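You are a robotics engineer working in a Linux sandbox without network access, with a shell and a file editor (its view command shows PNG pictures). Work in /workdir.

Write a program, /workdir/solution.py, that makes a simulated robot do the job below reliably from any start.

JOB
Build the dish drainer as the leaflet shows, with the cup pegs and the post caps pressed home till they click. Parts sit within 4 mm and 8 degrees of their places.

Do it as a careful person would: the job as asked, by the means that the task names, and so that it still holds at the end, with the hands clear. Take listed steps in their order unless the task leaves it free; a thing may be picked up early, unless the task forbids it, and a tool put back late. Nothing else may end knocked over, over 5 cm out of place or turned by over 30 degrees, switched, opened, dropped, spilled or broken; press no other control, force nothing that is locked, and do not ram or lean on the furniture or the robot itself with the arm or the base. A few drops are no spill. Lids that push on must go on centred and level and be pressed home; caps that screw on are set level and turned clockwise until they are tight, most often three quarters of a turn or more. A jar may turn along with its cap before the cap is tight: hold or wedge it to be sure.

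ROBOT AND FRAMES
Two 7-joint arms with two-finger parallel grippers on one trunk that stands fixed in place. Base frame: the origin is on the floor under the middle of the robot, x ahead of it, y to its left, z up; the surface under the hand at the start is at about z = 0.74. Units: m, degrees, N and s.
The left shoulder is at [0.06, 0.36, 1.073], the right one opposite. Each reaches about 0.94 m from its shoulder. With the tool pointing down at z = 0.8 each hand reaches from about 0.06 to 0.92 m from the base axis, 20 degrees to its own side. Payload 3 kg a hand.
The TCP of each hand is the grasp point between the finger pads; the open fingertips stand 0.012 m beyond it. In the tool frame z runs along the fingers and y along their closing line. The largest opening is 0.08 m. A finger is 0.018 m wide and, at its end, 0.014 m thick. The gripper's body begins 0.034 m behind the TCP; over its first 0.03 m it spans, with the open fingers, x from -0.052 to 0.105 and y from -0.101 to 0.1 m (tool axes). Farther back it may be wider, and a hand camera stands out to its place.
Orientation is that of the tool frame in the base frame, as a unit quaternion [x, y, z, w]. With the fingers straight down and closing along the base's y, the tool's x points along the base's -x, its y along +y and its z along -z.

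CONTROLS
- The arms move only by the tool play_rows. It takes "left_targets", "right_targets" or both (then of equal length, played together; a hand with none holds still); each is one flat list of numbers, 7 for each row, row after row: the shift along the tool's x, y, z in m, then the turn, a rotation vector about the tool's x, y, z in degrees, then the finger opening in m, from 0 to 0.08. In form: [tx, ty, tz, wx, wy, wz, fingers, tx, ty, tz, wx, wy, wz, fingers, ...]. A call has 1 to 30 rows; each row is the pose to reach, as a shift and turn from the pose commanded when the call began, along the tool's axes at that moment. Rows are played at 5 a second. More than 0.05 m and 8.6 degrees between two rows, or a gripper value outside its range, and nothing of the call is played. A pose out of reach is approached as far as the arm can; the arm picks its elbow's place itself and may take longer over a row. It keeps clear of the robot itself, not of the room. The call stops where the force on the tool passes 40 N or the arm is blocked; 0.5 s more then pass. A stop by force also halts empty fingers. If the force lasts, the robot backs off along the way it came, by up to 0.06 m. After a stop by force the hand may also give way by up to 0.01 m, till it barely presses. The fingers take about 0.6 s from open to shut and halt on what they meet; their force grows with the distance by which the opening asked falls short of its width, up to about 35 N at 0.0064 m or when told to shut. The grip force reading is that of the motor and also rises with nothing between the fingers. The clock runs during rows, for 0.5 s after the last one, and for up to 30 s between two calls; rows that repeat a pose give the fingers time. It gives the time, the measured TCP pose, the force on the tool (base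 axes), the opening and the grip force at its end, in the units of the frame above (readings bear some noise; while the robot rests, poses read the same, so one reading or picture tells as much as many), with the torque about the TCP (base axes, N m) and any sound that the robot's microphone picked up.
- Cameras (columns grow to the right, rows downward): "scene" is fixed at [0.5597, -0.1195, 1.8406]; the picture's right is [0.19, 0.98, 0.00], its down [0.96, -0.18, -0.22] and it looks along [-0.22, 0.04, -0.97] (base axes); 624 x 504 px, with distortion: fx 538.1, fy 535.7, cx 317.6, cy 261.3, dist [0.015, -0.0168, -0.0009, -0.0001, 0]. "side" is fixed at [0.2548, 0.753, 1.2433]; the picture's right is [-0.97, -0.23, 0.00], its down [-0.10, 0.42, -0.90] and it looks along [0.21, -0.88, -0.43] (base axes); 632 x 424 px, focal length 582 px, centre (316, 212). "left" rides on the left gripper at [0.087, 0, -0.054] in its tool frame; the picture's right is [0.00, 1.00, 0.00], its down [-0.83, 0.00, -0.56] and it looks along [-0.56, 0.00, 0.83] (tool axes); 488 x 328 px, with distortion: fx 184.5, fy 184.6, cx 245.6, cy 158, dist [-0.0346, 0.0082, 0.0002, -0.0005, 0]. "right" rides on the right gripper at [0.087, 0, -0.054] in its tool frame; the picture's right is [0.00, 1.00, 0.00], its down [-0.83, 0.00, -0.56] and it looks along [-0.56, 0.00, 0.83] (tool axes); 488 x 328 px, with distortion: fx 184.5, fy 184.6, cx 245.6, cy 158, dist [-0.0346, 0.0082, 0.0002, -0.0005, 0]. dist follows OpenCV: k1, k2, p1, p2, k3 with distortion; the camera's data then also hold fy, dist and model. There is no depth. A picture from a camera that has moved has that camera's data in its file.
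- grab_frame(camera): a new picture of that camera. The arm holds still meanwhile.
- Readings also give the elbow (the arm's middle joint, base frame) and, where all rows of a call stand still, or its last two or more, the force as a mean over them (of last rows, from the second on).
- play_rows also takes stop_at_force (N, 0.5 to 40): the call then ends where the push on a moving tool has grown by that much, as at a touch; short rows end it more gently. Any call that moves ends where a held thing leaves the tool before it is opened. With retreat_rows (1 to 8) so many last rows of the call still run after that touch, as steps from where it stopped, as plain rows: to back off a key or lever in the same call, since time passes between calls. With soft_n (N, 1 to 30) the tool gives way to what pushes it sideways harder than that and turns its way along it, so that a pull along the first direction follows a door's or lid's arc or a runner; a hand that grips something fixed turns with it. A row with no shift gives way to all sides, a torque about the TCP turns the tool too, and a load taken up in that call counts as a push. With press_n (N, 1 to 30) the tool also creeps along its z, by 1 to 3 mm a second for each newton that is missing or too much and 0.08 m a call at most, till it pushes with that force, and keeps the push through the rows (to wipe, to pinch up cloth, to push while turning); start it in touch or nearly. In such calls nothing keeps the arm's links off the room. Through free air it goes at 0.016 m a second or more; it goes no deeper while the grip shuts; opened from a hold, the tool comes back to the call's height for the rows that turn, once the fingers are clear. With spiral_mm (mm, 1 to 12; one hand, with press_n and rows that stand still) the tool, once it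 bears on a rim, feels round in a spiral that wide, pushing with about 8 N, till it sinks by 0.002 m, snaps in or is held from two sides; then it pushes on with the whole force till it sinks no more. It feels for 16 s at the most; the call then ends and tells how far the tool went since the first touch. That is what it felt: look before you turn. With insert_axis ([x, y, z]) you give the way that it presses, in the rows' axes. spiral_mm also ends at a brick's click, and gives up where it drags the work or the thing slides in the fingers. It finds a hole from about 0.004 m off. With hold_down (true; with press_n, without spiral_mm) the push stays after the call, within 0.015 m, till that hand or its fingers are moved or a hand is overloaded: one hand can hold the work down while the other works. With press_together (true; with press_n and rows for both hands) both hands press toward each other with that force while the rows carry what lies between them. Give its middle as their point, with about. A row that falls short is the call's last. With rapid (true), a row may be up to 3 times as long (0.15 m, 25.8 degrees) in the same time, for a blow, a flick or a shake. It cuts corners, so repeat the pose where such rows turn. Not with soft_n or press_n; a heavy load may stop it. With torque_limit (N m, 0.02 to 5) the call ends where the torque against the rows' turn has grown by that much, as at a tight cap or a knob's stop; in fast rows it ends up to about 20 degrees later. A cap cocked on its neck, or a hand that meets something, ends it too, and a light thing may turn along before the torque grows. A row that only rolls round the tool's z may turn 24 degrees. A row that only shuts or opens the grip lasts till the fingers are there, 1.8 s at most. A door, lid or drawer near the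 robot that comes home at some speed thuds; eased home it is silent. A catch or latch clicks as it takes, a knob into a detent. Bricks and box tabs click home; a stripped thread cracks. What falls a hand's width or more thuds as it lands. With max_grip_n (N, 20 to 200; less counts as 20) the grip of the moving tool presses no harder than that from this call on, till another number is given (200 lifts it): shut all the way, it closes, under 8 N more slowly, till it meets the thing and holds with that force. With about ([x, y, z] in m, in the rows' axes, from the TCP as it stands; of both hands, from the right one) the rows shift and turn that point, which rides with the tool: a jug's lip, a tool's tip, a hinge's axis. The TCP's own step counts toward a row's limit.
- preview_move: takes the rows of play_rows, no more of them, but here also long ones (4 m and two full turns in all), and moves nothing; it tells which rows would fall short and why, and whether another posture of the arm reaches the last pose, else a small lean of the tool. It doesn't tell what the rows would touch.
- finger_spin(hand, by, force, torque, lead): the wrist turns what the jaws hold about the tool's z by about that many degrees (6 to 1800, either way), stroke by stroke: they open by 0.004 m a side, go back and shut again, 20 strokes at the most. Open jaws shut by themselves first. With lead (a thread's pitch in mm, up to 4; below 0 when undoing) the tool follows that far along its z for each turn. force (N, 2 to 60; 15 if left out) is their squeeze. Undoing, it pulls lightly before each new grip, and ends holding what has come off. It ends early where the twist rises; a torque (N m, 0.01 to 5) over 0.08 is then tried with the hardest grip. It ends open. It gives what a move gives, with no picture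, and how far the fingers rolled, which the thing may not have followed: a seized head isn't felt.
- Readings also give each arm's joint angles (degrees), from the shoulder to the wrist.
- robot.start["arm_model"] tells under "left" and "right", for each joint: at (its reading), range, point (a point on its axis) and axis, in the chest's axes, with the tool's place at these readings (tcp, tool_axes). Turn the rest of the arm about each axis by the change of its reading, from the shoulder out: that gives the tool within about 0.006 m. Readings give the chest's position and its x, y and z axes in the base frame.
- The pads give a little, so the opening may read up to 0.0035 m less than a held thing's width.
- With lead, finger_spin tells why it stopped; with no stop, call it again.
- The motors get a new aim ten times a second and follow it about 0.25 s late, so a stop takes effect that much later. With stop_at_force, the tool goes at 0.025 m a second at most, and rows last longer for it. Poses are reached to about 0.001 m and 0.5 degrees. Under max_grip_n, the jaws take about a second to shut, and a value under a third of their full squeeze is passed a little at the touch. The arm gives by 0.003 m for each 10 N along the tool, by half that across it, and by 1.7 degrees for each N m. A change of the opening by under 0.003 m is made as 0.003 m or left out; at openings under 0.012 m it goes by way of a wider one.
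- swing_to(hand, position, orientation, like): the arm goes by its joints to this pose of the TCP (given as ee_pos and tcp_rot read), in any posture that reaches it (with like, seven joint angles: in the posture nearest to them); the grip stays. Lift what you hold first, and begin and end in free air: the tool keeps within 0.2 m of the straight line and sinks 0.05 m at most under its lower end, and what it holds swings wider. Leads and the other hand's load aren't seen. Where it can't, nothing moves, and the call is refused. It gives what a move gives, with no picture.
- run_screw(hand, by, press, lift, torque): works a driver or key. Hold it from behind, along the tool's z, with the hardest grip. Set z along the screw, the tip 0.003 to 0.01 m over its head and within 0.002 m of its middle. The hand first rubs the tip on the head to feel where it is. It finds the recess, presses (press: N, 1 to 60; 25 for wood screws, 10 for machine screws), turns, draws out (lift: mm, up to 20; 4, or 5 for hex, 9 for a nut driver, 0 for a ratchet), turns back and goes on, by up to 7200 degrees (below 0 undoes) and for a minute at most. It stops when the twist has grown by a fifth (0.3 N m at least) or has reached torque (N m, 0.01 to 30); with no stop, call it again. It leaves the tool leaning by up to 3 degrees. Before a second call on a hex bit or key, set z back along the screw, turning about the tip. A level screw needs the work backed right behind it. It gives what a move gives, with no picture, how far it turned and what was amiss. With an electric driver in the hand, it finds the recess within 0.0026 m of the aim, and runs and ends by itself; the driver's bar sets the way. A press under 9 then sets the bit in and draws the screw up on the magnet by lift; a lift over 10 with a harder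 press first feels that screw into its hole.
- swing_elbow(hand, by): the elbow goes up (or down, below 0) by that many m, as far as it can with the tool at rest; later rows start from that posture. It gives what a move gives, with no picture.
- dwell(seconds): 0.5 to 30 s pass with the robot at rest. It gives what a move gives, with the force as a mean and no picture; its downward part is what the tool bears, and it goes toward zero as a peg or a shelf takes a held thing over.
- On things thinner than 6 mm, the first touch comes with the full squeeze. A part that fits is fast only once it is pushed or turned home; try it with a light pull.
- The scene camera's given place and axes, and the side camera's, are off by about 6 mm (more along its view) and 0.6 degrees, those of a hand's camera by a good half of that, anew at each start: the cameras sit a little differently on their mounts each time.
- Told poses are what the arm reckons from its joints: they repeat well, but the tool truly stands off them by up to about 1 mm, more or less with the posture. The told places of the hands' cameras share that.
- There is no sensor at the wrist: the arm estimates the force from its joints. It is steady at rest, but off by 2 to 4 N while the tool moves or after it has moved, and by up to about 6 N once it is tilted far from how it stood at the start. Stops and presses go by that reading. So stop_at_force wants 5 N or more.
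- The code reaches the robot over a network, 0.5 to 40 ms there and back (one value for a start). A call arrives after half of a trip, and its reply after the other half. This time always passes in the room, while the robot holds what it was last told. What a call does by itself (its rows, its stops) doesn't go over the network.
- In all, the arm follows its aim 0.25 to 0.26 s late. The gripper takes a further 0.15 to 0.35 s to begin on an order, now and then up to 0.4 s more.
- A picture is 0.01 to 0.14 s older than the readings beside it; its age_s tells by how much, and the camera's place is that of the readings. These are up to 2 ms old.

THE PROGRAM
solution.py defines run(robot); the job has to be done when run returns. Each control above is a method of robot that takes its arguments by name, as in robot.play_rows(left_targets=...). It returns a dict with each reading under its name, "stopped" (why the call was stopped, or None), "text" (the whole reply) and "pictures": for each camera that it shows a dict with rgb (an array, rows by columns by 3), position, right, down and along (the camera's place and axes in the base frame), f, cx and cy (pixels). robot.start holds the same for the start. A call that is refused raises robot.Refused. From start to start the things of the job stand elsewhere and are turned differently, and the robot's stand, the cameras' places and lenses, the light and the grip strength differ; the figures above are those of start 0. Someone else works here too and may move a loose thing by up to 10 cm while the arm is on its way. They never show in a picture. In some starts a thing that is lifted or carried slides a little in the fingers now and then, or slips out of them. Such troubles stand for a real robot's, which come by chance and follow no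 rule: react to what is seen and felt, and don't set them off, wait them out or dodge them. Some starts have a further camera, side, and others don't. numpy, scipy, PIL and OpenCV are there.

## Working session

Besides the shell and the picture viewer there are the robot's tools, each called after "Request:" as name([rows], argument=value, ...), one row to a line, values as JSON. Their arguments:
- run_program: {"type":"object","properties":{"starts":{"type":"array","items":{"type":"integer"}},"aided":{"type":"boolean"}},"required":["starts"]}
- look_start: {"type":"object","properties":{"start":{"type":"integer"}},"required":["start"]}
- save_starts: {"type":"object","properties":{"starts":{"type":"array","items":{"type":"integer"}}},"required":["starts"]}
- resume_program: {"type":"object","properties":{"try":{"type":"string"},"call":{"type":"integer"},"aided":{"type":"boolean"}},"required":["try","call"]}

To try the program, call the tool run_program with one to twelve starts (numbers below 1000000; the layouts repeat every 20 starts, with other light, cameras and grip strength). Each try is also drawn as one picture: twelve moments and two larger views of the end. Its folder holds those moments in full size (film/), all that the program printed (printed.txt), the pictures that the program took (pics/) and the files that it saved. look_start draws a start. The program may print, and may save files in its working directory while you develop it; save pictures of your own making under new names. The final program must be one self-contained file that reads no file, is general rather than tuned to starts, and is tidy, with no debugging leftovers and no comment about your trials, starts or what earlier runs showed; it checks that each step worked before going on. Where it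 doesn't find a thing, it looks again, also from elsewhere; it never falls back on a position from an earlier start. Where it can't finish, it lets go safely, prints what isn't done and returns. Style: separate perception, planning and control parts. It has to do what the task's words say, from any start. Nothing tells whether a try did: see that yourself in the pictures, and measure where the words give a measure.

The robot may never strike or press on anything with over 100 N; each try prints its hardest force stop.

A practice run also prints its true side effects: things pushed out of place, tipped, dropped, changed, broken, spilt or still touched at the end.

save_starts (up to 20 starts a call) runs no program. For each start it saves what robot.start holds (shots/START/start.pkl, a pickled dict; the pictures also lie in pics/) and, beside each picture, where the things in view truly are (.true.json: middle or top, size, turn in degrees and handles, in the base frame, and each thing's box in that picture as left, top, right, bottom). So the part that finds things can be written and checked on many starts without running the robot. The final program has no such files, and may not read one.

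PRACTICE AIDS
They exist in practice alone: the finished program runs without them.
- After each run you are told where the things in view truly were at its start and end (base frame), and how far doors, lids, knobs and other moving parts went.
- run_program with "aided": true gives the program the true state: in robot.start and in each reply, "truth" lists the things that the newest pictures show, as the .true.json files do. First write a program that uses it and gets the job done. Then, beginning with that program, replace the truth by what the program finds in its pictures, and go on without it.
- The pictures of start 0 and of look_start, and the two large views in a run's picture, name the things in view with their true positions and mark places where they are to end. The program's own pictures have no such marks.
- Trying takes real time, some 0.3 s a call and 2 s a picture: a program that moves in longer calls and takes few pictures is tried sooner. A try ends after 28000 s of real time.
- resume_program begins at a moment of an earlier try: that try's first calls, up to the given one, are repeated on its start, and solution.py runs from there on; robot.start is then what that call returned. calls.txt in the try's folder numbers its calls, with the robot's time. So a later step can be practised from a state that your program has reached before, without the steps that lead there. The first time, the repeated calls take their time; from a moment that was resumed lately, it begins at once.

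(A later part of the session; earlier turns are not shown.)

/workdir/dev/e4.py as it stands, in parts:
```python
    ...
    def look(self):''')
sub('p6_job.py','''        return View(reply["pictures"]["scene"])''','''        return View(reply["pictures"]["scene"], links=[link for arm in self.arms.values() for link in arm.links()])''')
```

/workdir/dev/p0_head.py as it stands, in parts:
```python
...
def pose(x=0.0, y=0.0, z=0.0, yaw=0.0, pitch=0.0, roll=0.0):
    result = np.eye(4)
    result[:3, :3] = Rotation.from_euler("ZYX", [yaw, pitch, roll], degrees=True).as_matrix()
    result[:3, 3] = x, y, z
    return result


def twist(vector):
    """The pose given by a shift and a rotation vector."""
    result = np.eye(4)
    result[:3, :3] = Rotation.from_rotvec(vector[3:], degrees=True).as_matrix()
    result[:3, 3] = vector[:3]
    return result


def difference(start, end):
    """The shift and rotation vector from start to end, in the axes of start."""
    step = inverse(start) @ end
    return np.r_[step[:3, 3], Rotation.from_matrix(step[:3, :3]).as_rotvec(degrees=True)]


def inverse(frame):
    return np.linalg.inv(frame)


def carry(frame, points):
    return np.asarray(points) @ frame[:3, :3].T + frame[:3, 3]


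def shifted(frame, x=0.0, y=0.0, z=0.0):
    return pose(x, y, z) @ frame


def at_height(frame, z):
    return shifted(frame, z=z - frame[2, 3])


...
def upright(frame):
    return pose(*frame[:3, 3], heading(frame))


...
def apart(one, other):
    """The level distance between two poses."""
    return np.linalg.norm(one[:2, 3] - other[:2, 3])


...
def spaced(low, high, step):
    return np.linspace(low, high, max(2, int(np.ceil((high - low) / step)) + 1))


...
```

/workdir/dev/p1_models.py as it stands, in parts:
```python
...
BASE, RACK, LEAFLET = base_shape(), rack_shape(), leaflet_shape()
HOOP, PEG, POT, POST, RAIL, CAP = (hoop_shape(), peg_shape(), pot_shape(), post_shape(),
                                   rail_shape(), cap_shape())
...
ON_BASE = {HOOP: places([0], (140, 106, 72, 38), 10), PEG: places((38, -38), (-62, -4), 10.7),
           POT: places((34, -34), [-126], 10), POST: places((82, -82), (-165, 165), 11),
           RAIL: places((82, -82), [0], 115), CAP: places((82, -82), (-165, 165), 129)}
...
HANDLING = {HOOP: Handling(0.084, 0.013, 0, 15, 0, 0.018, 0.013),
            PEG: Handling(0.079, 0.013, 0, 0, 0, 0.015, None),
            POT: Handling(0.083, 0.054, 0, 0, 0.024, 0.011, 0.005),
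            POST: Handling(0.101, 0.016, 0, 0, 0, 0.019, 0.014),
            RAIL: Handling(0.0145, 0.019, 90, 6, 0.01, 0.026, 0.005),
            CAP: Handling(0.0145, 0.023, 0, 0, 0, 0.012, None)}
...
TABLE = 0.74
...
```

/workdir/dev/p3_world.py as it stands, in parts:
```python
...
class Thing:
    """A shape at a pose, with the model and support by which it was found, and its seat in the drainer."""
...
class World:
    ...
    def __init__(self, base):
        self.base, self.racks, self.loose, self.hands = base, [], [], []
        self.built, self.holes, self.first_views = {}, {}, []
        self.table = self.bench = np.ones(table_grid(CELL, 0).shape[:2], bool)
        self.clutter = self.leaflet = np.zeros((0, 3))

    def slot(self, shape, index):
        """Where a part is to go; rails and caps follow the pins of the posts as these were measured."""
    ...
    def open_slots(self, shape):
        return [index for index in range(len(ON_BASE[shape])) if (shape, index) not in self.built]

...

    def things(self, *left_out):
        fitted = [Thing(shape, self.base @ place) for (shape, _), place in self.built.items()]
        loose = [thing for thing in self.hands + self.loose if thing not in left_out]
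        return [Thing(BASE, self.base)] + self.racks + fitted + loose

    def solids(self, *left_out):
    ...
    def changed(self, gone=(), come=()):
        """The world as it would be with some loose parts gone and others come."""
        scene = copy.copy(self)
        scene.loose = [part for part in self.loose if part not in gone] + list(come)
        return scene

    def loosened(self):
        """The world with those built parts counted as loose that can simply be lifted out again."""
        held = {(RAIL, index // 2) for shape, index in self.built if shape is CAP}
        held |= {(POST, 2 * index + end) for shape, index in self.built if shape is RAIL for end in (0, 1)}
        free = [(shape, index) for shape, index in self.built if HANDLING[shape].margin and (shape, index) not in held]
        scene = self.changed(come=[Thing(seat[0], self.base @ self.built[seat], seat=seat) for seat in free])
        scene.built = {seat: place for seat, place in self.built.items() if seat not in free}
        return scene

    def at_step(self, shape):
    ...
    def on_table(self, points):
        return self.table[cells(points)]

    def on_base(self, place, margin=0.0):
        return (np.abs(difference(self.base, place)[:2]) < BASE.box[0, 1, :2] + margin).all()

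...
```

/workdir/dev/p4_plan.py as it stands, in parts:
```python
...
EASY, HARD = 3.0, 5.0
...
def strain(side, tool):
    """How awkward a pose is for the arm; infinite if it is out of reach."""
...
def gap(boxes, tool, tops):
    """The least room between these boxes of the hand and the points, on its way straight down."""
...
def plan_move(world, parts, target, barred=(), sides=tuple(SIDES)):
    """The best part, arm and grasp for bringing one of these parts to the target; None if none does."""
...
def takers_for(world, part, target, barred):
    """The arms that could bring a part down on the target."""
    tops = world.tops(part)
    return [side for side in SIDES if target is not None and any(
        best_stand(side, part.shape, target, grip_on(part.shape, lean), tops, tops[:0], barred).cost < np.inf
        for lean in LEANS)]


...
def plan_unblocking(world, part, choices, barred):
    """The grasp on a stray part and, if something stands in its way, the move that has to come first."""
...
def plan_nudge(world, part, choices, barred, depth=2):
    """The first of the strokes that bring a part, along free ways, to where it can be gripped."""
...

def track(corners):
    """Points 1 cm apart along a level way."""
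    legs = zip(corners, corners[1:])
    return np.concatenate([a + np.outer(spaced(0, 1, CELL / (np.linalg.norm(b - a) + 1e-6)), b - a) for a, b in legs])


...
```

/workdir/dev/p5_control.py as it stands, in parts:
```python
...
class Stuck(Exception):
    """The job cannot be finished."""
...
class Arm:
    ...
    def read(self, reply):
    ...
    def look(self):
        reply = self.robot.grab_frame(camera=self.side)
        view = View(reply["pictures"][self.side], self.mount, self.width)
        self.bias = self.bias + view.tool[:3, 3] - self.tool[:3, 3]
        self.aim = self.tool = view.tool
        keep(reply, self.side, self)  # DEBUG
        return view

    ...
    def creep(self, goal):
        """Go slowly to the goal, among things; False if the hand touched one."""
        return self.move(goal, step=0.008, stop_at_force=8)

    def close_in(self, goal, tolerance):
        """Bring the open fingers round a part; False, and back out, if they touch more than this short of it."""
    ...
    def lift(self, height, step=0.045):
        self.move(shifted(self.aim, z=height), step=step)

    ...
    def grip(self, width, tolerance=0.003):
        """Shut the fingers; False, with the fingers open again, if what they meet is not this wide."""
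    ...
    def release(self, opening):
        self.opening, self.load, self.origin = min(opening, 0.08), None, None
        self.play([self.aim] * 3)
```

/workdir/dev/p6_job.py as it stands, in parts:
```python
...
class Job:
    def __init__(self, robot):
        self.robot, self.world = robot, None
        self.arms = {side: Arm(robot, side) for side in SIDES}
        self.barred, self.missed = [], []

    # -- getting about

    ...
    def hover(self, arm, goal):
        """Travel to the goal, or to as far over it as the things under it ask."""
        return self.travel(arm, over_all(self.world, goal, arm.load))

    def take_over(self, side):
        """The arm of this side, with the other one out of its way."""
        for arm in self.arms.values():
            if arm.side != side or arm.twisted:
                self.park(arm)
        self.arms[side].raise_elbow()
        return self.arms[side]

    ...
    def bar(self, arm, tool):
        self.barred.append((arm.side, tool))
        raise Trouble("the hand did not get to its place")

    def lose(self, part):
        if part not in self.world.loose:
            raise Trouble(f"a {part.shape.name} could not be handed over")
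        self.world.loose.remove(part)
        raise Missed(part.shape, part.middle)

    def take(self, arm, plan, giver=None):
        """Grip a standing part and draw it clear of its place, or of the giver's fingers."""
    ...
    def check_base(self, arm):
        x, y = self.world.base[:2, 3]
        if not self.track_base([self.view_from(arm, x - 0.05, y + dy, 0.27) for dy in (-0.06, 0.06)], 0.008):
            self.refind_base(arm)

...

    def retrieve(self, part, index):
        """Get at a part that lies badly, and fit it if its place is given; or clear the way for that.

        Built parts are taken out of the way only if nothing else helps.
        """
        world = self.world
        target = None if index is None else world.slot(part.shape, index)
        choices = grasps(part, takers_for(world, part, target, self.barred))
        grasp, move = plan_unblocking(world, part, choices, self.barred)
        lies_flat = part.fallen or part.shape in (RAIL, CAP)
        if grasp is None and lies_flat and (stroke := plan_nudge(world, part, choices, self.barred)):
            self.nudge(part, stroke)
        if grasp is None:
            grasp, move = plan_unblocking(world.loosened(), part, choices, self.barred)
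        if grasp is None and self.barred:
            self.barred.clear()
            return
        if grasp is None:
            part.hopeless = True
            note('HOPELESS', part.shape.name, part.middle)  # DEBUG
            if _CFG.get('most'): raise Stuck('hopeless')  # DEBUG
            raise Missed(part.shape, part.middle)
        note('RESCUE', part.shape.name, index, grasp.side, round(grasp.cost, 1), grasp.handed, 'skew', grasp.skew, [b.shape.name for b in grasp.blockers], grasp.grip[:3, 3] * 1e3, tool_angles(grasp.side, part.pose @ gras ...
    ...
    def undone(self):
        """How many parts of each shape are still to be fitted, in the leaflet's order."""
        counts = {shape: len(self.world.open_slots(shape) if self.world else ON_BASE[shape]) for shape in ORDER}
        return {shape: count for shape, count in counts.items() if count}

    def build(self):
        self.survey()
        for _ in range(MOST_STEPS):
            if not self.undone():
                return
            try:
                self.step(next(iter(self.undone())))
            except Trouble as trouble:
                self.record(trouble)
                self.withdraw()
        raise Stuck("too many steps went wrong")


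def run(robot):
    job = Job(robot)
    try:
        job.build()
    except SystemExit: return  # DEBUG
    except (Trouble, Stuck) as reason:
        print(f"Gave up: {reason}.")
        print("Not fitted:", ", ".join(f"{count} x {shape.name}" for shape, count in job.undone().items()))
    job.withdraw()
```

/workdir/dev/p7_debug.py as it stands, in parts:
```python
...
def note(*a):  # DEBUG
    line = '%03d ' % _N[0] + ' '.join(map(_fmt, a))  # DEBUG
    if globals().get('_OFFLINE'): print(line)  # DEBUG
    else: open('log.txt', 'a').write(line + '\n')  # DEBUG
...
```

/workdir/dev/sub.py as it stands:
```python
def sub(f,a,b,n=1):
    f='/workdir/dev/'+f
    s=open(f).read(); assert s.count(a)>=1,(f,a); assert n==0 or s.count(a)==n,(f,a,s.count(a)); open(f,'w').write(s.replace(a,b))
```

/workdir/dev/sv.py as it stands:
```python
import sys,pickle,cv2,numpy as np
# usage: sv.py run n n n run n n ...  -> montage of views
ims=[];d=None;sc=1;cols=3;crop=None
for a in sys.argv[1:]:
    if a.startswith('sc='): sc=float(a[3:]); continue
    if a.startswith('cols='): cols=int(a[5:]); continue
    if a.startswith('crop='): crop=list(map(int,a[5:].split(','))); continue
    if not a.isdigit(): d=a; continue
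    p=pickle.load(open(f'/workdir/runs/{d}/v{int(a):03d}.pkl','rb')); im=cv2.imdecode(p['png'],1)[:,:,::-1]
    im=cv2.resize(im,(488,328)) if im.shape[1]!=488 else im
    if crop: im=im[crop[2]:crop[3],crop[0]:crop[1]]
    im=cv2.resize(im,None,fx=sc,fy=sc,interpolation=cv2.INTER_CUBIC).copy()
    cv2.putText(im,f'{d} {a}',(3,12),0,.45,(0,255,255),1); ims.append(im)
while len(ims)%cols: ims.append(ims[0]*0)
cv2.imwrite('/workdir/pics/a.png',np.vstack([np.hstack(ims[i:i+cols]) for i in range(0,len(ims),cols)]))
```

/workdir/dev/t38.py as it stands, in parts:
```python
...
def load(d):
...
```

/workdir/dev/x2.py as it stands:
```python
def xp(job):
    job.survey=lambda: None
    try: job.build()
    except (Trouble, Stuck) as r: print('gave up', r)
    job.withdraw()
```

View /workdir/pics/a.png

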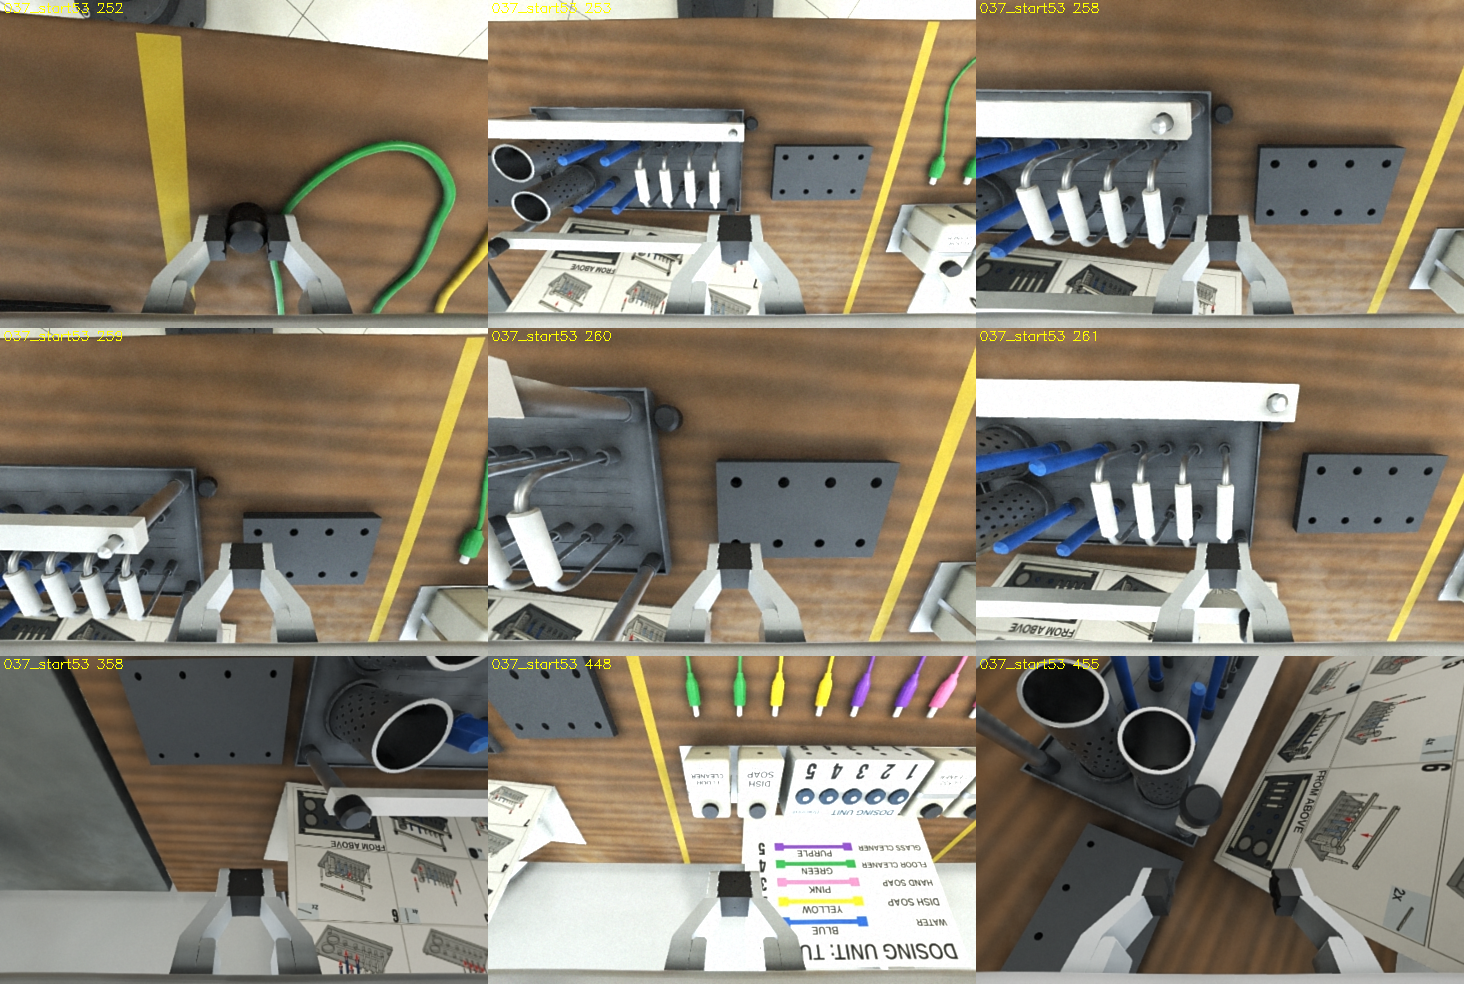

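```bash
cd /workdir/dev; cat > slips.py <<'E'
import glob,re,sys,pickle,numpy as np,collections
tot=collections.Counter(); n=0
for d in sorted(glob.glob('/workdir/runs/0[1-9]*')):
    try: L=open(d+'/log.txt').read().splitlines()
    except: continue
    if not any('INSTALL post cap 3' in l or 'SLIP' in l for l in L): continue
    try: base=pickle.load(open(d+'/world.pkl','rb'))['base']
    except: continue
    inv=np.linalg.inv(base); n+=1
    loc=lambda p:np.round((inv@np.r_[p,1])[:3]*1e3).astype(int)
    for i,l in enumerate(L):
        if ' SLIP ' in l:
            name=l.split()[3]; p=[float(x) for x in l.split('(')[1].split()[:3]]; tot[name]+=1
            f=next((m for m in L[i:] if ' FOUND ' in m and name in m),None)
            q=f and [float(x) for x in f.split('[')[1].split(']')[0].split()]
            hop=any('HOPELESS' in m and name in m for m in L[i:])
            if len(sys.argv)<2 or name in sys.argv: print(d[14:],name,loc(p),'->',f and loc(q),f and f.split(']')[1].split()[0],'HOPELESS' if hop else '')
print(n,tot)
E
python3 slips.py | sort -k2,2 -s
```

```text
71 Counter({'hoop': 11, 'peg': 7, 'rail': 6, 'pot': 4, 'cap': 3, 'post': 1})
023_start19 cap [-165  168  230] -> [-197  228   10] 179 
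023_start19 cap [ -7 238 296] -> [  87 -169   20] 86 
037_start53 cap [-84 168 200] -> [-72 199  10] 0 HOPELESS
017_start3 hoop [  26 -163  230] -> [ 98 733  50] 58 
022_start15 hoop [ 15 -93 229] -> [  30 -119   29] 87 
023_start13 hoop [  43 -313  119] -> [  46 -319   50] 6 
023_start15 hoop [  9  -9 308] -> [ -46 -194   19] 95 
023_start15 hoop [ -50 -118  209] -> [  -1 -101   29] 89 
025_start5 hoop [  18 -243  120] -> [  23 -244   49] 3 
030_start20 hoop [  17 -172  149] -> [  45 -195   29] 91 
033_start37 hoop [  20 -241  123] -> [  15 -239   50] 6 
033_start41 hoop [  45 -287  119] -> [  48 -280   50] 6 
036_start15 hoop [  28 -351  119] -> [  33 -349   49] 0 
037_start53 hoop [  35 -164  149] -> [  16 -169   30] 89 
017_start10 peg [ 13  -7 229] -> [-53 -37  20] 91 
022_start6 peg [-38  -2 162] -> [-59  36  21] 99 
023_start8 peg [ 37 -63 215] -> [ 75 -42  30] 101 
030_start20 peg [-40  -5 128] -> [-18 -47  19] 93 HOPELESS
033_start37 peg [-109  231  133] -> [-111  214   10] 94 
033_start37 peg [-39  -3 125] -> [-28  -2  30] 88 
036_start3 peg [-149    8  129] -> [-185   12   10] 92 
023_start19 post [ -6 352 264] -> [-46 341  30] 91 
022_start8 pot [-148 -218  184] -> [   3 -500   21] 90 
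022_start8 pot [-154 -230  368] -> [-186 -395   21] 89 
036_start13 pot [ -10 -185  140] -> [ -46 -231   50] 0 
036_start3 pot [-106 -297  113] -> [-104 -295   50] 0 
022_start13 rail [-196   38   45] -> [-191   36   10] 2 
022_start13 rail [-195   37  114] -> [-191   36   10] 1 
033_start32 rail [-153  -58   45] -> [-155  -54    9] 0 
033_start41 rail [-155   41   68] -> [-123   46   10] 0 
036_start5 rail [-152   30   63] -> [-153   48    9] 91 
037_start53 rail [-145   31  151] -> [-189   37   10] 0 
```

```bash
cd /workdir/dev; cat t40.py; cat t28.py | head -60
```

```text
# caps beside the built drainer: what gets them?
from lib import *
def cases(N,seed,kinds):
    rng=np.random.default_rng(seed); fs=sorted(glob.glob('/workdir/runs/033*/world.pkl'))
    while N:
        f=fs[rng.integers(len(fs))]; w=lw(f).at_step(CAP); w.built=dict(w.built); w.loose=[]
        for i in range(3): w.built[CAP,i]=ON_BASE[CAP][i]
        q=rng.uniform((-.16,-.24),(.16,.24)); d=np.linalg.norm(np.maximum(np.abs(q)-(.1,.182),0)); kind=kinds[rng.integers(len(kinds))]; th=rng.uniform(0,360)
        if not .014<d<.05 or (q[0]>.1 and rng.random()<.7) or (q[1]<-.1 and rng.random()<.6): continue
        c=carry(w.base,[*q,0]); p=Thing(CAP,pose(*c,th,0,kind)@pose(z=-.009)); p.pose=shifted(p.pose,z=TABLE-p.points[:,2].min())
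        if cKDTree(np.r_[w.tops(),w.clutter][:,:2]).query(c[:2])[0]<.014: continue
        w.loose.append(p); N-=1; yield f.split('/')[-2],w,p,q,d,kind
if __name__=='__main__':
    n=0
    for name,w,p,q,d,kind in cases(int(sys.argv[1]),1,[int(a) for a in sys.argv[2:]]):
        t=time.time(); tgt=w.slot(CAP,3); how=None
        if kind==0 and (plan_move(w,[p],tgt) or plan_relay(w,p,tgt)): how='plain'
        if not how:
            ch=grasps(p,takers_for(w,p,tgt,())); g,mv=plan_unblocking(w,p,ch,())
            if g: how='grasp %.1f %s sk%d'%(g.cost,np.round(tool_angles(g.side,p.pose@g.grip)),g.skew)
        if not how and (st:=plan_nudge(w,p,ch,())): how='nudge %s %s %s'%(np.round(st.shift[:2]*100,1),st.on_top,np.round(tool_angles(st.side,st.start)))
        if not how and plan_unblocking(w.loosened(),p,ch,())[0]: how='loosened'
        n+=how is None
        print(name[4:],kind,'at %4.0f %4.0f d%2.0f'%(*q*1e3,d*1e3),how,'%.0fs'%(time.time()-t),flush=True)
    print('none',n)
# sample resting poses of dropped rods/caps; which means give a grasp?
from lib import *
import lib
from scipy.spatial import ConvexHull
def rest(w,sh,c,th,rng):
    tops=around(w.tops(),pose(*c,0))
    if sh is CAP:
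        P=pose(*c,0,th,0,[0,90,180][rng.integers(3)])@pose(z=-.009); p=Thing(sh,P)
        d=np.linalg.norm(tops[:,:2]-c,axis=1)<.013; zs=tops[d,2]
        z=max(zs.max(initial=TABLE),TABLE)
        if z>TABLE+.019 or (len(zs) and np.ptp(zs)>.003): return None
        return Thing(sh,shifted(P,z=z-p.points[:,2].min()))
    r={PEG:.0065,POST:.0079,POT:.027}[sh]; L=sh.height; u=np.array([np.cos(np.radians(th)),np.sin(np.radians(th))])
    s=(tops[:,:2]-c)@u; t=(tops[:,:2]-c)@[-u[1],u[0]]; m=(abs(s)<L/2)&(abs(t)<r)
    h=tops[m,2]+np.sqrt(r*r-t[m]**2)
    if len(h) and tops[m,2].max()>TABLE+.035: return None
    S=np.r_[s[m],-L/2,L/2]; H=np.r_[h,TABLE+r,TABLE+r]
    sl=min(np.linspace(-.5,.5,101),key=lambda k:(H-k*S).max()); z=(H-sl*S).max()
    return Thing(sh,pose(*c,z,th,90-np.degrees(np.arctan(sl)))@pose(z=-L/2))
def cases(sh,N,seed):
    rng=np.random.default_rng(seed); fs=sorted(glob.glob('/workdir/runs/02[5-9]*/world.pkl'))
    while N:
        f=fs[rng.integers(len(fs))]; w=lw(f).at_step(sh); k=rng.integers(len(ON_BASE[sh]))
        w.built=dict(w.built)
        for i in range(k): w.built[sh,i]=ON_BASE[sh][i]
        ps=w.parts(sh)
        if len(ps)<=k: continue
        src=ps[k]; w.loose=[p for p in w.loose if p not in ps[:k+1]]
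        if sh is CAP: w.loose=[p for p in w.loose if p.shape is CAP]
        tgt=w.slot(sh,k)
        if rng.random()<.4: c=tgt[:2,3]; where='slot'
        else:
            tr=track(plan_route(w,'right' if sh is POT else 'left',src.pose,tgt)); c=tr[rng.integers(len(tr))]; where='way'
        for _ in range(30):
            q=c+rng.normal(0,.035,2)
            if not w.on_table(np.r_[q,0][None])[0] or cKDTree(w.clutter[:,:2]).query(q)[0]<.02: continue
            p=rest(w,sh,q,rng.uniform(0,360),rng)
            if p: w.loose.append(p); N-=1; yield f.split('/')[-2],k,where,w,p,tgt; break
if __name__=='__main__':
    sh=SH[sys.argv[1]]; n=0
    for name,k,where,w,p,tgt in cases(sh,int(sys.argv[2]),1):
        t=time.time(); ch=grasps(p,takers_for(w,p,tgt,())); g,mv=plan_unblocking(w,p,ch,()); st=None
        if g is not None: n+=1; continue
        st=plan_nudge(w,p,ch,())
        if st is None: g,mv=plan_unblocking(w.loosened(),p,ch,())
        if st is None and g is None:
            l=w.loosened(); st=plan_nudge(l.changed([q for q in l.loose if q.seat]),p,ch,()); where+=' BARE' if st else ''
        l=difference(w.base,pose(*p.middle))[:2]*1e3; ax=(inverse(w.base)@p.pose)[:3,2]
        print(name[4:],k,where,'at %4.0f %4.0f dir %3.0f'%(*l,np.degrees(np.arctan2(ax[1],ax[0]))%180),('nudge',np.round(st.shift[:2],3),st.on_top) if st else 'NONE' if g is None else 'cost %.1f skew %d handed %d %s'%(g.cost,g.skew,g.handed,[b.shape.name.split()[1]+('*' if b.seat else '') for b in g.blockers]),'%.0fs'%(time.time()-t),flush=True)
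    print('plain',n)
```

```bash
cd /workdir/dev; python3 - <<'E'
from sub import sub
sub('p3_world.py','''        self.base, self.racks, self.loose, self.hands = base, [], [], []
''','''        self.base, self.first_base, self.racks, self.loose, self.hands = base, base, [], [], []
''')
sub('p4_plan.py','''def track(corners):
''','''def plan_drawing_off(world, part, choices, barred):
    """A grasp on a fitted rail, and the least shift of the whole drainer that lays open a part beside it."""
    plans = [plan_move(world.loosened([seat]), [Thing(RAIL, world.slot(*seat), seat=seat)], world.slot(*seat), barred)
             for seat in world.built if seat[0] is RAIL]
    plan = min(filter(None, plans), key=lambda each: each.cost, default=None)
    if plan is None or world.on_base(pose(*part.middle)):
        return None
    others = np.concatenate([world.leaflet, world.clutter] + [thing.tops for thing in world.racks + world.loose])
    scene, least = copy.copy(world), min(gap(BASE.box, world.base, others), 0.005) - 0.001
    for distance, turn in itertools.product((0.02, 0.03, 0.04), range(0, 360, 45)):
        shift = (world.base @ pose(yaw=turn))[:3, 0] * distance
        scene.base = shifted(world.base, *shift)
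        room = min(gap(BASE.box, shifted(world.base, *share * shift), others) for share in (0.5, 1))
        if room > least and apart(scene.base, world.first_base) < 0.043 and (part.middle - scene.base[:3, 3]) @ shift < 0:
            if plan_unblocking(scene, part, choices, ())[0] or plan_nudge(scene, part, choices, (), 1):
                return plan, shift
    return None


def track(corners):
''')
sub('p3_world.py','''    def loosened(self):
        """The world with those built parts counted as loose that can simply be lifted out again."""
''','''    def without(self, seats):
        """The world as it would be with these built parts gone."""
        scene = copy.copy(self)
        scene.built = {seat: place for seat, place in self.built.items() if seat not in seats}
        return scene

    def loosened(self):
        """The world with those built parts counted as loose that can simply be lifted out again."""
''')
sub('p3_world.py','''        scene = self.changed(come=[Thing(seat[0], self.base @ self.built[seat], seat=seat) for seat in free])
        scene.built = {seat: place for seat, place in self.built.items() if seat not in free}
        return scene
''','''        return self.without(free).changed(come=[self.part_in(seat) for seat in free])
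''')
sub('p3_world.py','''    def things(self, *left_out):
        fitted = [Thing(shape, self.base @ place) for (shape, _), place in self.built.items()]
        loose = [thing for thing in self.hands + self.loose if thing not in left_out]
        return [Thing(BASE, self.base)] + self.racks + fitted + loose
''','''    def part_in(self, seat):
        return Thing(seat[0], self.base @ self.built[seat], seat=seat)

    def things(self, *left_out):
        loose = [thing for thing in self.hands + self.loose if thing not in left_out]
        return [Thing(BASE, self.base)] + self.racks + [self.part_in(seat) for seat in self.built] + loose
''')
sub('p4_plan.py','''    plans = [plan_move(world.loosened([seat]), [Thing(RAIL, world.slot(*seat), seat=seat)], world.slot(*seat), barred)
             for seat in world.built if seat[0] is RAIL]
''','''    rails = [world.part_in(seat) for seat in world.built if seat[0] is RAIL]
    plans = [plan_move(world.without([rail.seat]), [rail], rail.pose, barred) for rail in rails]
''')
sub('t40.py','''        if not how and plan_unblocking(w.loosened()''','''        if not how and (dr:=plan_drawing_off(w,p,ch,())): how='DRAW %s %s %d %.1f'%(np.round(dr[1][:2]*100,1),dr[0].side,dr[0].part.seat[1],dr[0].cost)
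        if not how and plan_unblocking(w.loosened()''')
sub('t40.py','.014<d<.05','.012<d<.04'); sub('t40.py','[0]<.014','[0]<.012')
E
(timeout 560 python3 t40.py 30 0 > o1.txt &) ; timeout 560 python3 t40.py 24 90 180 > o2.txt; sleep 5; cat o1.txt o2.txt
```

```text
start37 0 at   56  201 d19 DRAW [-1.5 -1.3] left 1 1.7 6s
start34 0 at -137 -116 d37 DRAW [ 3. -0.] left 1 1.5 28s
start32 0 at -109  217 d36 plain 2s
start40 0 at -114  104 d14 DRAW [ 2. -0.] left 1 1.6 8s
start43 0 at -130   48 d30 grasp 27.9 [  0. -20.  -0.] sk0 5s
start33 0 at -118  -54 d18 DRAW [ 2. -0.] left 1 1.6 6s
start37 0 at  -26 -201 d19 DRAW [1.5 1.3] left 1 1.7 6s
start39 0 at   92  199 d17 DRAW [-2.   0.2] left 1 1.7 8s
start35 0 at -119  147 d19 DRAW [ 2.  -0.1] left 1 1.7 6s
start36 0 at  -68  215 d33 DRAW [-1.4 -1.4] left 1 1.6 8s
start37 0 at -133  -90 d33 DRAW [ 2.  -0.1] left 1 1.7 11s
start43 0 at  129  103 d29 None 35s
start38 0 at -130  196 d33 plain 1s
start38 0 at  117  199 d24 None 44s
start43 0 at -134   72 d34 plain 1s
start35 0 at  130  174 d30 DRAW [-2.   0.1] left 1 1.7 7s
start41 0 at  102  208 d26 DRAW [-2.   0.2] left 1 1.7 5s
start43 0 at -117   -8 d17 DRAW [ 2.  -0.1] left 1 1.7 5s
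start34 0 at -113  174 d13 DRAW [ 2. -0.] left 1 1.5 6s
start35 0 at -133  -89 d33 DRAW [ 2.  -0.1] left 1 1.7 10s
start43 0 at  118  -19 d18 None 39s
start40 0 at -116  120 d16 DRAW [ 2. -0.] left 1 1.6 5s
start35 0 at -125   21 d25 grasp 29.8 [-10. -25.   0.] sk0 3s
start33 0 at -137   58 d37 plain 1s
start38 0 at -115   46 d15 DRAW [2. 0.] left 1 1.7 5s
start36 0 at -137 -165 d37 DRAW [ 2. -0.] left 1 1.6 5s
start42 0 at  -55  207 d25 DRAW [-1.3 -1.5] left 1 1.5 6s
start32 0 at    1 -203 d21 DRAW [1.5 1.3] right 1 1.7 4s
start37 180 at  113   45 d13 None 54s
start38 180 at  -99 -201 d19 DRAW [2. 0.] left 1 1.7 3s
start43 180 at  123   77 d23 None 30s
start39 180 at -120  112 d20 grasp 29.9 [ -5. -25.  -0.] sk0 1s
start42 90 at  -93  194 d12 DRAW [2.  0.2] left 1 1.5 2s
start42 90 at -122  -67 d22 DRAW [3.  0.3] left 1 1.5 19s
start39 90 at  104 -210 d29 DRAW [-2.   0.2] left 1 1.7 3s
start41 90 at -118  -54 d18 None 26s
start37 180 at  -26 -201 d19 DRAW [1.5 1.3] left 1 1.7 8s
start43 90 at -124  -16 d24 grasp 29.3 [  5. -25.   0.] sk0 1s
start34 90 at  107 -215 d34 grasp 29.7 [-10.  45.  -0.] sk0 1s
start36 90 at -131 -139 d31 DRAW [0. 4.] left 1 1.6 23s
start41 180 at -118  104 d18 DRAW [ 2.  -0.2] left 1 1.7 3s
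start38 90 at   17  204 d22 nudge [-2.3 -0. ] True [-89. -20.   0.] 2s
start40 180 at -117  140 d17 DRAW [ 2. -0.] left 1 1.6 4s
start39 90 at -132  -62 d32 DRAW [ 3.  -0.3] left 1 1.7 9s
start40 90 at  131  122 d31 None 34s
start32 90 at  119  -56 d19 None 32s
start35 90 at -125  -31 d25 DRAW [ 2.  -0.1] left 1 1.7 2s
start41 180 at  102  208 d26 DRAW [-2.   0.2] left 1 1.7 3s
start36 90 at   49  214 d32 nudge [-2.1  1. ] True [65. 40.  0.] 6s
start43 180 at -113  174 d13 DRAW [ 2.  -0.1] left 1 1.7 3s
start40 90 at -116  120 d16 DRAW [ 2. -0.] left 1 1.6 2s
start38 90 at -125  -26 d25 grasp 28.9 [  0. -20.  -0.] sk0 1s
none 5
```

```bash
cd /workdir/dev; python3 - <<'E'
from sub import sub
s=open('p4_plan.py').read()
a=s.index('def plan_drawing_off'); b=s.index('def track(corners)')
s=s[:a]+'''def plan_sliding(world, place, barred):
    """The grasp on a fitted rail by which the whole drainer can slide to a place; None if it cannot."""
    others = np.concatenate([world.leaflet, world.clutter] + [thing.tops for thing in world.racks + world.loose])
    step = difference(world.base, place)
    rooms = [gap(BASE.box, world.base @ twist(share * step), others) for share in spaced(0, 1, 0.25)]
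    if min(rooms) < min(rooms[0], 0.005) - 0.001 or not world.on_table(carry(place, 1.1 * BASE.points)).all():
        return None
    rails = [world.part_in(seat) for seat in world.built if seat[0] is RAIL]
    plans = [plan_move(world.without([rail.seat]), [rail], rail.pose, barred) for rail in rails]
    plans = [plan for plan in plans if plan and strain(plan.side, rail_grip(place, plan)) < HARD]
    return min(plans, key=lambda plan: plan.cost, default=None)


def rail_grip(base, plan):
    """The tool's pose on the fitted rail of this plan."""
    return base @ ON_BASE[RAIL][plan.part.seat[1]] @ pose(yaw=plan.take.turn) @ plan.grip


def plan_drawing_off(world, part, choices, barred):
    """The shortest slide of the drainer that lays open a part beside it: the grasp for it, and its end."""
    scene = copy.copy(world)
    for distance, turn in itertools.product((0.025, 0.04, 0.07, 0.1), range(0, 360, 45)):
        way = (world.base @ pose(yaw=turn))[:3, 0]
        place, scene.base = (shifted(world.base, *way * length) for length in (distance, distance - 0.004))
        if (world.base[:3, 3] - part.middle) @ way > 0 and (plan := plan_sliding(world, place, barred)):
            fits = all(takers_for(scene, part, scene.slot(part.shape, index), ()) for index in scene.open_slots(part.shape))
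            if fits and (plan_unblocking(scene, part, choices, ())[0] or plan_nudge(scene, part, choices, (), 1)):
                return plan, place
    return None


'''+s[b:]
open('p4_plan.py','w').write(s)
sub('p3_world.py','''        self.base, self.first_base, self.racks, self.loose, self.hands = base, base, [], [], []
''','''        self.base, self.racks, self.loose, self.hands = base, [], [], []
''')
sub('t40.py',"np.round(dr[1][:2]*100,1)","np.round((dr[1]-w.base)[:2,3]*100,1)")
sub('t40.py',"(q[0]>.1 and rng.random()<.7)","(q[0]<.1 and rng.random()<.8)")
E
(timeout 560 python3 t40.py 16 0 > o1.txt &) ; timeout 560 python3 t40.py 14 90 180 > o2.txt; sleep 5; cat o1.txt o2.txt
```

```text
start34 0 at  116  181 d16 DRAW [-7.  0.] right 0 1.9 16s
start39 0 at  137   59 d37 DRAW [-7.   0.6] left 1 1.7 26s
start39 0 at  133   82 d33 DRAW [-7.   0.6] left 1 1.7 25s
start33 0 at  100  204 d22 DRAW [-2.5  0.1] left 1 1.6 9s
start33 0 at  -46  214 d32 grasp 10.3 [-113.  -15.   -0.] sk0 2s
start40 0 at  114 -134 d14 DRAW [-10.    0.2] left 1 1.6 23s
start40 0 at  130  194 d32 DRAW [-2.5  0. ] left 1 1.6 6s
start32 0 at  120 -175 d20 DRAW [-1.6  1.9] right 1 1.7 8s
start40 0 at  124  112 d24 DRAW [-7.   0.1] left 1 1.6 29s
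start32 0 at  119  -56 d19 DRAW [-10.    0.8] right 1 1.7 32s
start42 0 at  102  208 d26 grasp 32.7 [-135.  -25.    0.] sk0 3s
start36 0 at  107  208 d27 grasp 30.6 [-85. -25.  -0.] sk0 3s
start41 0 at  135  -41 d35 DRAW [-7.   0.6] left 1 1.7 26s
start35 0 at  137  173 d37 DRAW [-2.5  0.1] left 1 1.7 8s
start33 0 at  105  208 d27 DRAW [-2.5  0.1] left 1 1.6 5s
start36 0 at   92 -214 d32 DRAW [0.  2.5] left 1 1.6 7s
none 0
start37 180 at  113   45 d13 DRAW [-10.    0.6] left 1 1.7 29s
start34 180 at  116  181 d16 DRAW [-1.8 -1.8] left 1 1.5 7s
start33 90 at  118   63 d18 DRAW [-10.    0.2] left 1 1.6 19s
start39 90 at  104 -210 d29 DRAW [-2.5  0.2] left 1 1.7 2s
start37 90 at  120  -39 d20 None 24s
start42 90 at  132    7 d32 DRAW [-7.  -0.6] left 1 1.5 21s
start33 180 at  100  204 d22 DRAW [-7.   0.2] left 1 1.6 10s
start37 180 at -129  -59 d29 DRAW [ 2.5 -0.1] left 1 1.7 4s
start41 90 at  104  209 d27 DRAW [-2.5  0.2] left 1 1.7 3s
start32 90 at  119  -56 d19 DRAW [-10.    0.8] right 1 1.7 36s
start34 180 at  133   63 d33 DRAW [-7.  0.] right 0 1.9 21s
start38 180 at  116  202 d26 DRAW [-10.   -0.1] left 1 1.7 27s
start42 180 at  139 -162 d39 DRAW [-7.  -0.6] left 1 1.5 18s
start41 180 at  139  -26 d39 DRAW [-7.   0.6] left 1 1.7 24s
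none 1
```

```bash
cd /workdir/dev; python3 - <<'E'
from sub import sub
sub('p4_plan.py','''    if min(rooms) < min(rooms[0], 0.005) - 0.001 or not world.on_table(carry(place, 1.1 * BASE.points)).all():
''','''    if min(rooms) < np.clip(rooms[0] - 0.001, -0.003, 0.004) or not world.on_table(carry(place, BASE.points)).all():
''')
sub('p4_plan.py','''    scene = copy.copy(world)
    for distance, turn''','''    scene, slots = copy.copy(world), world.open_slots(part.shape)
    for distance, turn''')
sub('p4_plan.py','''            fits = all(takers_for(scene, part, scene.slot(part.shape, index), ()) for index in scene.open_slots(part.shape))
''','''            fits = all(takers_for(scene, part, scene.slot(part.shape, index), ()) for index in slots)
''')
sub('p6_job.py','''        self.barred, self.missed = [], []
''','''        self.barred, self.missed = [], []
        self.home = None
''')
sub('p6_job.py','''    def retrieve(self, part, index):
        """Get at a part that lies badly, and fit it if its place is given; or clear the way for that.

        Built parts are taken out of the way only if nothing else helps.
        """
''','''    def slide_drainer(self, plan, place):
        """Slide the whole drainer over the table by one of its rails."""
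        note('SLIDE', plan.side, plan.part.seat[1], self.world.base, place)  # DEBUG
        world, arm = self.world, self.take_over(plan.side)
        self.check_base(arm)
        arm.opening, start = plan.take.opening, rail_grip(world.base, plan)
        there = self.hover(arm, shifted(start, z=0.08)) and arm.creep(shifted(start, z=0.03))
        if not (there and arm.close_in(start, 0.004) and arm.grip(HANDLING[RAIL].width)):
            self.bar(arm, start)
        arm.look()  # DEBUG
        arm.move(at_height(rail_grip(place, plan), arm.aim[2, 3]), step=0.004, stop_at_force=20)
        arm.look()  # DEBUG
        world.base = at_height(upright(arm.tool @ inverse(start) @ world.base), TABLE)
        note('   slid', world.base, arm.force)  # DEBUG
        arm.release(plan.take.opening)
        arm.lift(0.05, step=0.015)
        self.check_base(arm)

    def slide_back(self):
        """Bring the drainer back to where it stood before it was drawn off a part."""
        if apart(self.world.base, self.home) < 0.006:
            self.home = None
        elif plan := plan_sliding(self.world, self.home, self.barred):
            self.slide_drainer(plan, self.home)
        else:
            raise Stuck("the drainer cannot be slid back to its place")

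    def retrieve(self, part, index):
        """Get at a part that lies badly, and fit it if its place is given; or clear the way for that.

        The drainer is shifted, or built parts are taken out of the way, only if nothing else helps.
        """
''')
sub('p6_job.py','''        if grasp is None:
            grasp, move = plan_unblocking(world.loosened(), part, choices, self.barred)
''','''        if grasp is None and (slide := plan_drawing_off(world, part, choices, self.barred)):
            self.home = world.base if self.home is None else self.home
            self.slide_drainer(*slide)
            self.lose(part)
        if grasp is None:
            grasp, move = plan_unblocking(world.loosened(), part, choices, self.barred)
''')
sub('p6_job.py','''            if not self.undone():
                return
            try:
                self.step(next(iter(self.undone())))
''','''            try:
                if self.undone():
                    self.step(next(iter(self.undone())))
                elif self.home is not None:
                    self.slide_back()
                else:
                    return
''')
sub('p6_job.py','''        print("Not fitted:", ", ".join(f"{count} x {shape.name}" for shape, count in job.undone().items()))
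''','''        for shape, count in job.undone().items():
            print(f"Not fitted: {count} x {shape.name}.")
''')
E
python3 xp.py 037_start53 262 x2.py
```

```text
2637 lines
call 722
```

Request:
resume_program(try="037_start53", call=722)

```text
start 53: the program ran to its end; ended at 7199 s after 1954 calls; force stops 0; side effects: none; picture: runs/038_start53/film.png
truly, at the start (base frame, m): drainer base middle [0.479, -0.129, 0.755], turned -91.0 degrees; plate hoop middle [0.516, -0.351, 0.791], turned -90.0 degrees; corner post middle [0.536, 0.269, 0.809], turned -90.0 degrees; plate hoop middle [0.516, -0.397, 0.791], turned -90.0 degrees; corner post middle [0.536, 0.223, 0.809], turned -90.0 degrees; plate hoop middle [0.516, -0.443, 0.791], turned -90.0 degrees; corner post middle [0.536, 0.177, 0.809], turned -90.0 degrees; plate hoop middle [0.516, -0.489, 0.791], turned -90.0 degrees; corner post middle [0.536, 0.131, 0.809], turned -90.0 degrees; cutlery pot middle [0.397, -0.406, 0.79], turned -74.0 degrees; side rail middle [0.284, -0.087, 0.747], turned -90.0 degrees; cutlery pot middle [0.308, -0.425, 0.79], turned -136.0 degrees; side rail middle [0.346, -0.129, 0.747], turned -89.0 degrees; cup peg middle [0.466, 0.269, 0.792], turned -90.0 degrees; post cap middle [0.552, 0.345, 0.749], turned 115.0 degrees; cup peg middle [0.466, 0.223, 0.792], turned -90.0 degrees
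truly, at the end (base frame, m): drainer base middle [0.499, -0.134, 0.755], turned -90.0 degrees; plate hoop middle [0.499, 0.006, 0.797], turned -90.0 degrees; corner post middle [0.417, 0.031, 0.816], turned -101.0 degrees; plate hoop middle [0.499, -0.028, 0.797], turned -90.0 degrees; corner post middle [0.417, -0.299, 0.816], turned -146.0 degrees; plate hoop middle [0.499, -0.063, 0.797], turned -90.0 degrees; corner post middle [0.581, 0.031, 0.816], turned -135.0 degrees; plate hoop middle [0.499, -0.094, 0.797], turned -90.0 degrees; corner post middle [0.58, -0.299, 0.816], turned -149.0 degrees; cutlery pot middle [0.533, -0.26, 0.8], turned -60.0 degrees; side rail middle [0.581, -0.135, 0.862], turned -90.0 degrees; cutlery pot middle [0.465, -0.26, 0.8], turned 105.0 degrees; side rail middle [0.418, -0.135, 0.862], turned -90.0 degrees; cup peg middle [0.461, -0.138, 0.799], turned -106.0 degrees; post cap middle [0.416, -0.299, 0.878], turned -1.0 degrees; cup peg middle [0.461, -0.196, 0.799], turned -105.0 degrees
gave up no further post cap was found that the hands can get at
```

```bash
cd /workdir/dev; grep -vE "elbow|raised|route|stray" ../runs/038_start53/log.txt | cut -c1-170 | head -60;  grep -cE "SLIDE" ../runs/038_start53/log.txt; python3 sv.py sc=1 cols=3 038_start53 301 303 304 305 312 313
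```

```text
300 SLIDE left 1 (0.4803 -0.1288 0.7408 -1.1) (0.4623 -0.1462 0.7408 -1.1)
302  base (0.4789 -0.1291 0.7408 -0.9)|0.76,636
302  grip 0.0185 [0.4 -0.8 3.1]
303    ! left [heard: pop]  (0.3845 -0.1409 0.8705 89.6) [7.2 7.2 2.9]
304    slid (0.4669 -0.1410 0.7400 -0.3) [7.2 7.2 2.9]
304    ! left [heard: snap]  (0.3854 -0.1395 0.8704 89.8) [1 -0.4 1.1]
304    short left (0.5035 -0.2010 0.9562 180.0) [5.05 -5.64 1.44 0 0.34 0.92] [23 43 39 82 -28 65 66] []
306  base (0.4717 -0.1336 0.7400 0.3)|0.56,942
306 HUNT post cap [0.41 0.07 0.75]
316  base (0.4732 -0.1341 0.7400 0.2)|0.75,1204
316 FOUND post cap [0.41 0.07 0.75] 0 None
316 SLIDE left 1 (0.4732 -0.1341 0.7400 0.2) (0.5132 -0.1339 0.7400 0.2)
318  base (0.4717 -0.1339 0.7408 0.4)|0.77,690
318  grip 0.0185 [0.6 0.1 3.8]
320    slid (0.5059 -0.1352 0.7400 0.0) [-11.5 0.1 4.2]
322  base (0.4989 -0.1340 0.7403 0.3)|0.55,1111
323  base (0.4986 -0.1332 0.7414 0.3)|0.54,499
323  base (0.4987 -0.1336 0.7414 0.1)|0.84,187
323 HUNT post cap [0.41 0.07 0.75]
333  base (0.5002 -0.1338 0.7409 0.1)|0.74,1157
333 FOUND post cap [0.41 0.07 0.75] 0 None
333 HOPELESS post cap [0.41 0.07 0.75]
333 HUNT post cap [0.41 0.07 0.75]
338 HUNT post cap [0.42 0.08 0.74]
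343 HUNT post cap [0.42 -0.22 0.74]
353  base (0.4975 -0.1352 0.7403 -0.0)|0.68,1336
358  base (0.4976 -0.1352 0.7398 -0.1)|0.62,1108
363  base (0.4976 -0.1353 0.7398 -0.2)|0.66,1341
363 HUNT post cap [0.42 0.38 0.74]
368 HUNT post cap [0.42 -0.52 0.74]
378  base (0.4972 -0.1356 0.7394 -0.0)|0.80,1212
378 FOUND post cap [0.58 -0.3 0.75] 66 None
378 HOPELESS post cap [0.58 -0.3 0.75]
378 HUNT post cap [0.58 -0.3 0.75]
388  base (0.4977 -0.1350 0.7398 -0.1)|0.67,1320
393  base (0.4979 -0.1348 0.7398 0.0)|0.70,1257
393 HUNT post cap [0.42 -0.22 0.74]
403  base (0.4974 -0.1354 0.7403 -0.1)|0.77,1050
408  base (0.4974 -0.1353 0.7402 -0.2)|0.64,1279
408 HUNT post cap [0.42 -0.52 0.74]
413 HUNT post cap [0.42 0.08 0.74]
423  base (0.4998 -0.1341 0.7402 0.1)|0.82,1191
423 HUNT post cap [0.42 0.38 0.74]
428 FOUND post cap [0.46 -0.2 0.76] 173 None
428 HOPELESS post cap [0.46 -0.2 0.76]
428 HUNT post cap [0.46 -0.2 0.76]
438  base (0.4971 -0.1353 0.7401 -0.2)|0.58,1557
443  base (0.4975 -0.1351 0.7405 -0.1)|0.75,974
448  base (0.4977 -0.1349 0.7398 -0.1)|0.68,1261
448 HUNT post cap [0.42 -0.22 0.74]
458  base (0.4974 -0.1352 0.7401 -0.1)|0.75,1059
463  base (0.4982 -0.1348 0.7399 -0.0)|0.72,1154
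468  base (0.4977 -0.1349 0.7401 -0.1)|0.66,1385
468 HUNT post cap [0.42 0.08 0.74]
478  base (0.4996 -0.1342 0.7400 0.0)|0.85,1059
478 HUNT post cap [0.42 -0.52 0.74]
488  base (0.4969 -0.1350 0.7406 -0.1)|0.72,1104
493  base (0.4974 -0.1349 0.7406 -0.0)|0.72,1056
493 HUNT post cap [0.42 0.38 0.74]
498 FOUND post cap [0.54 -0.2 0.75] 90 None
2
```

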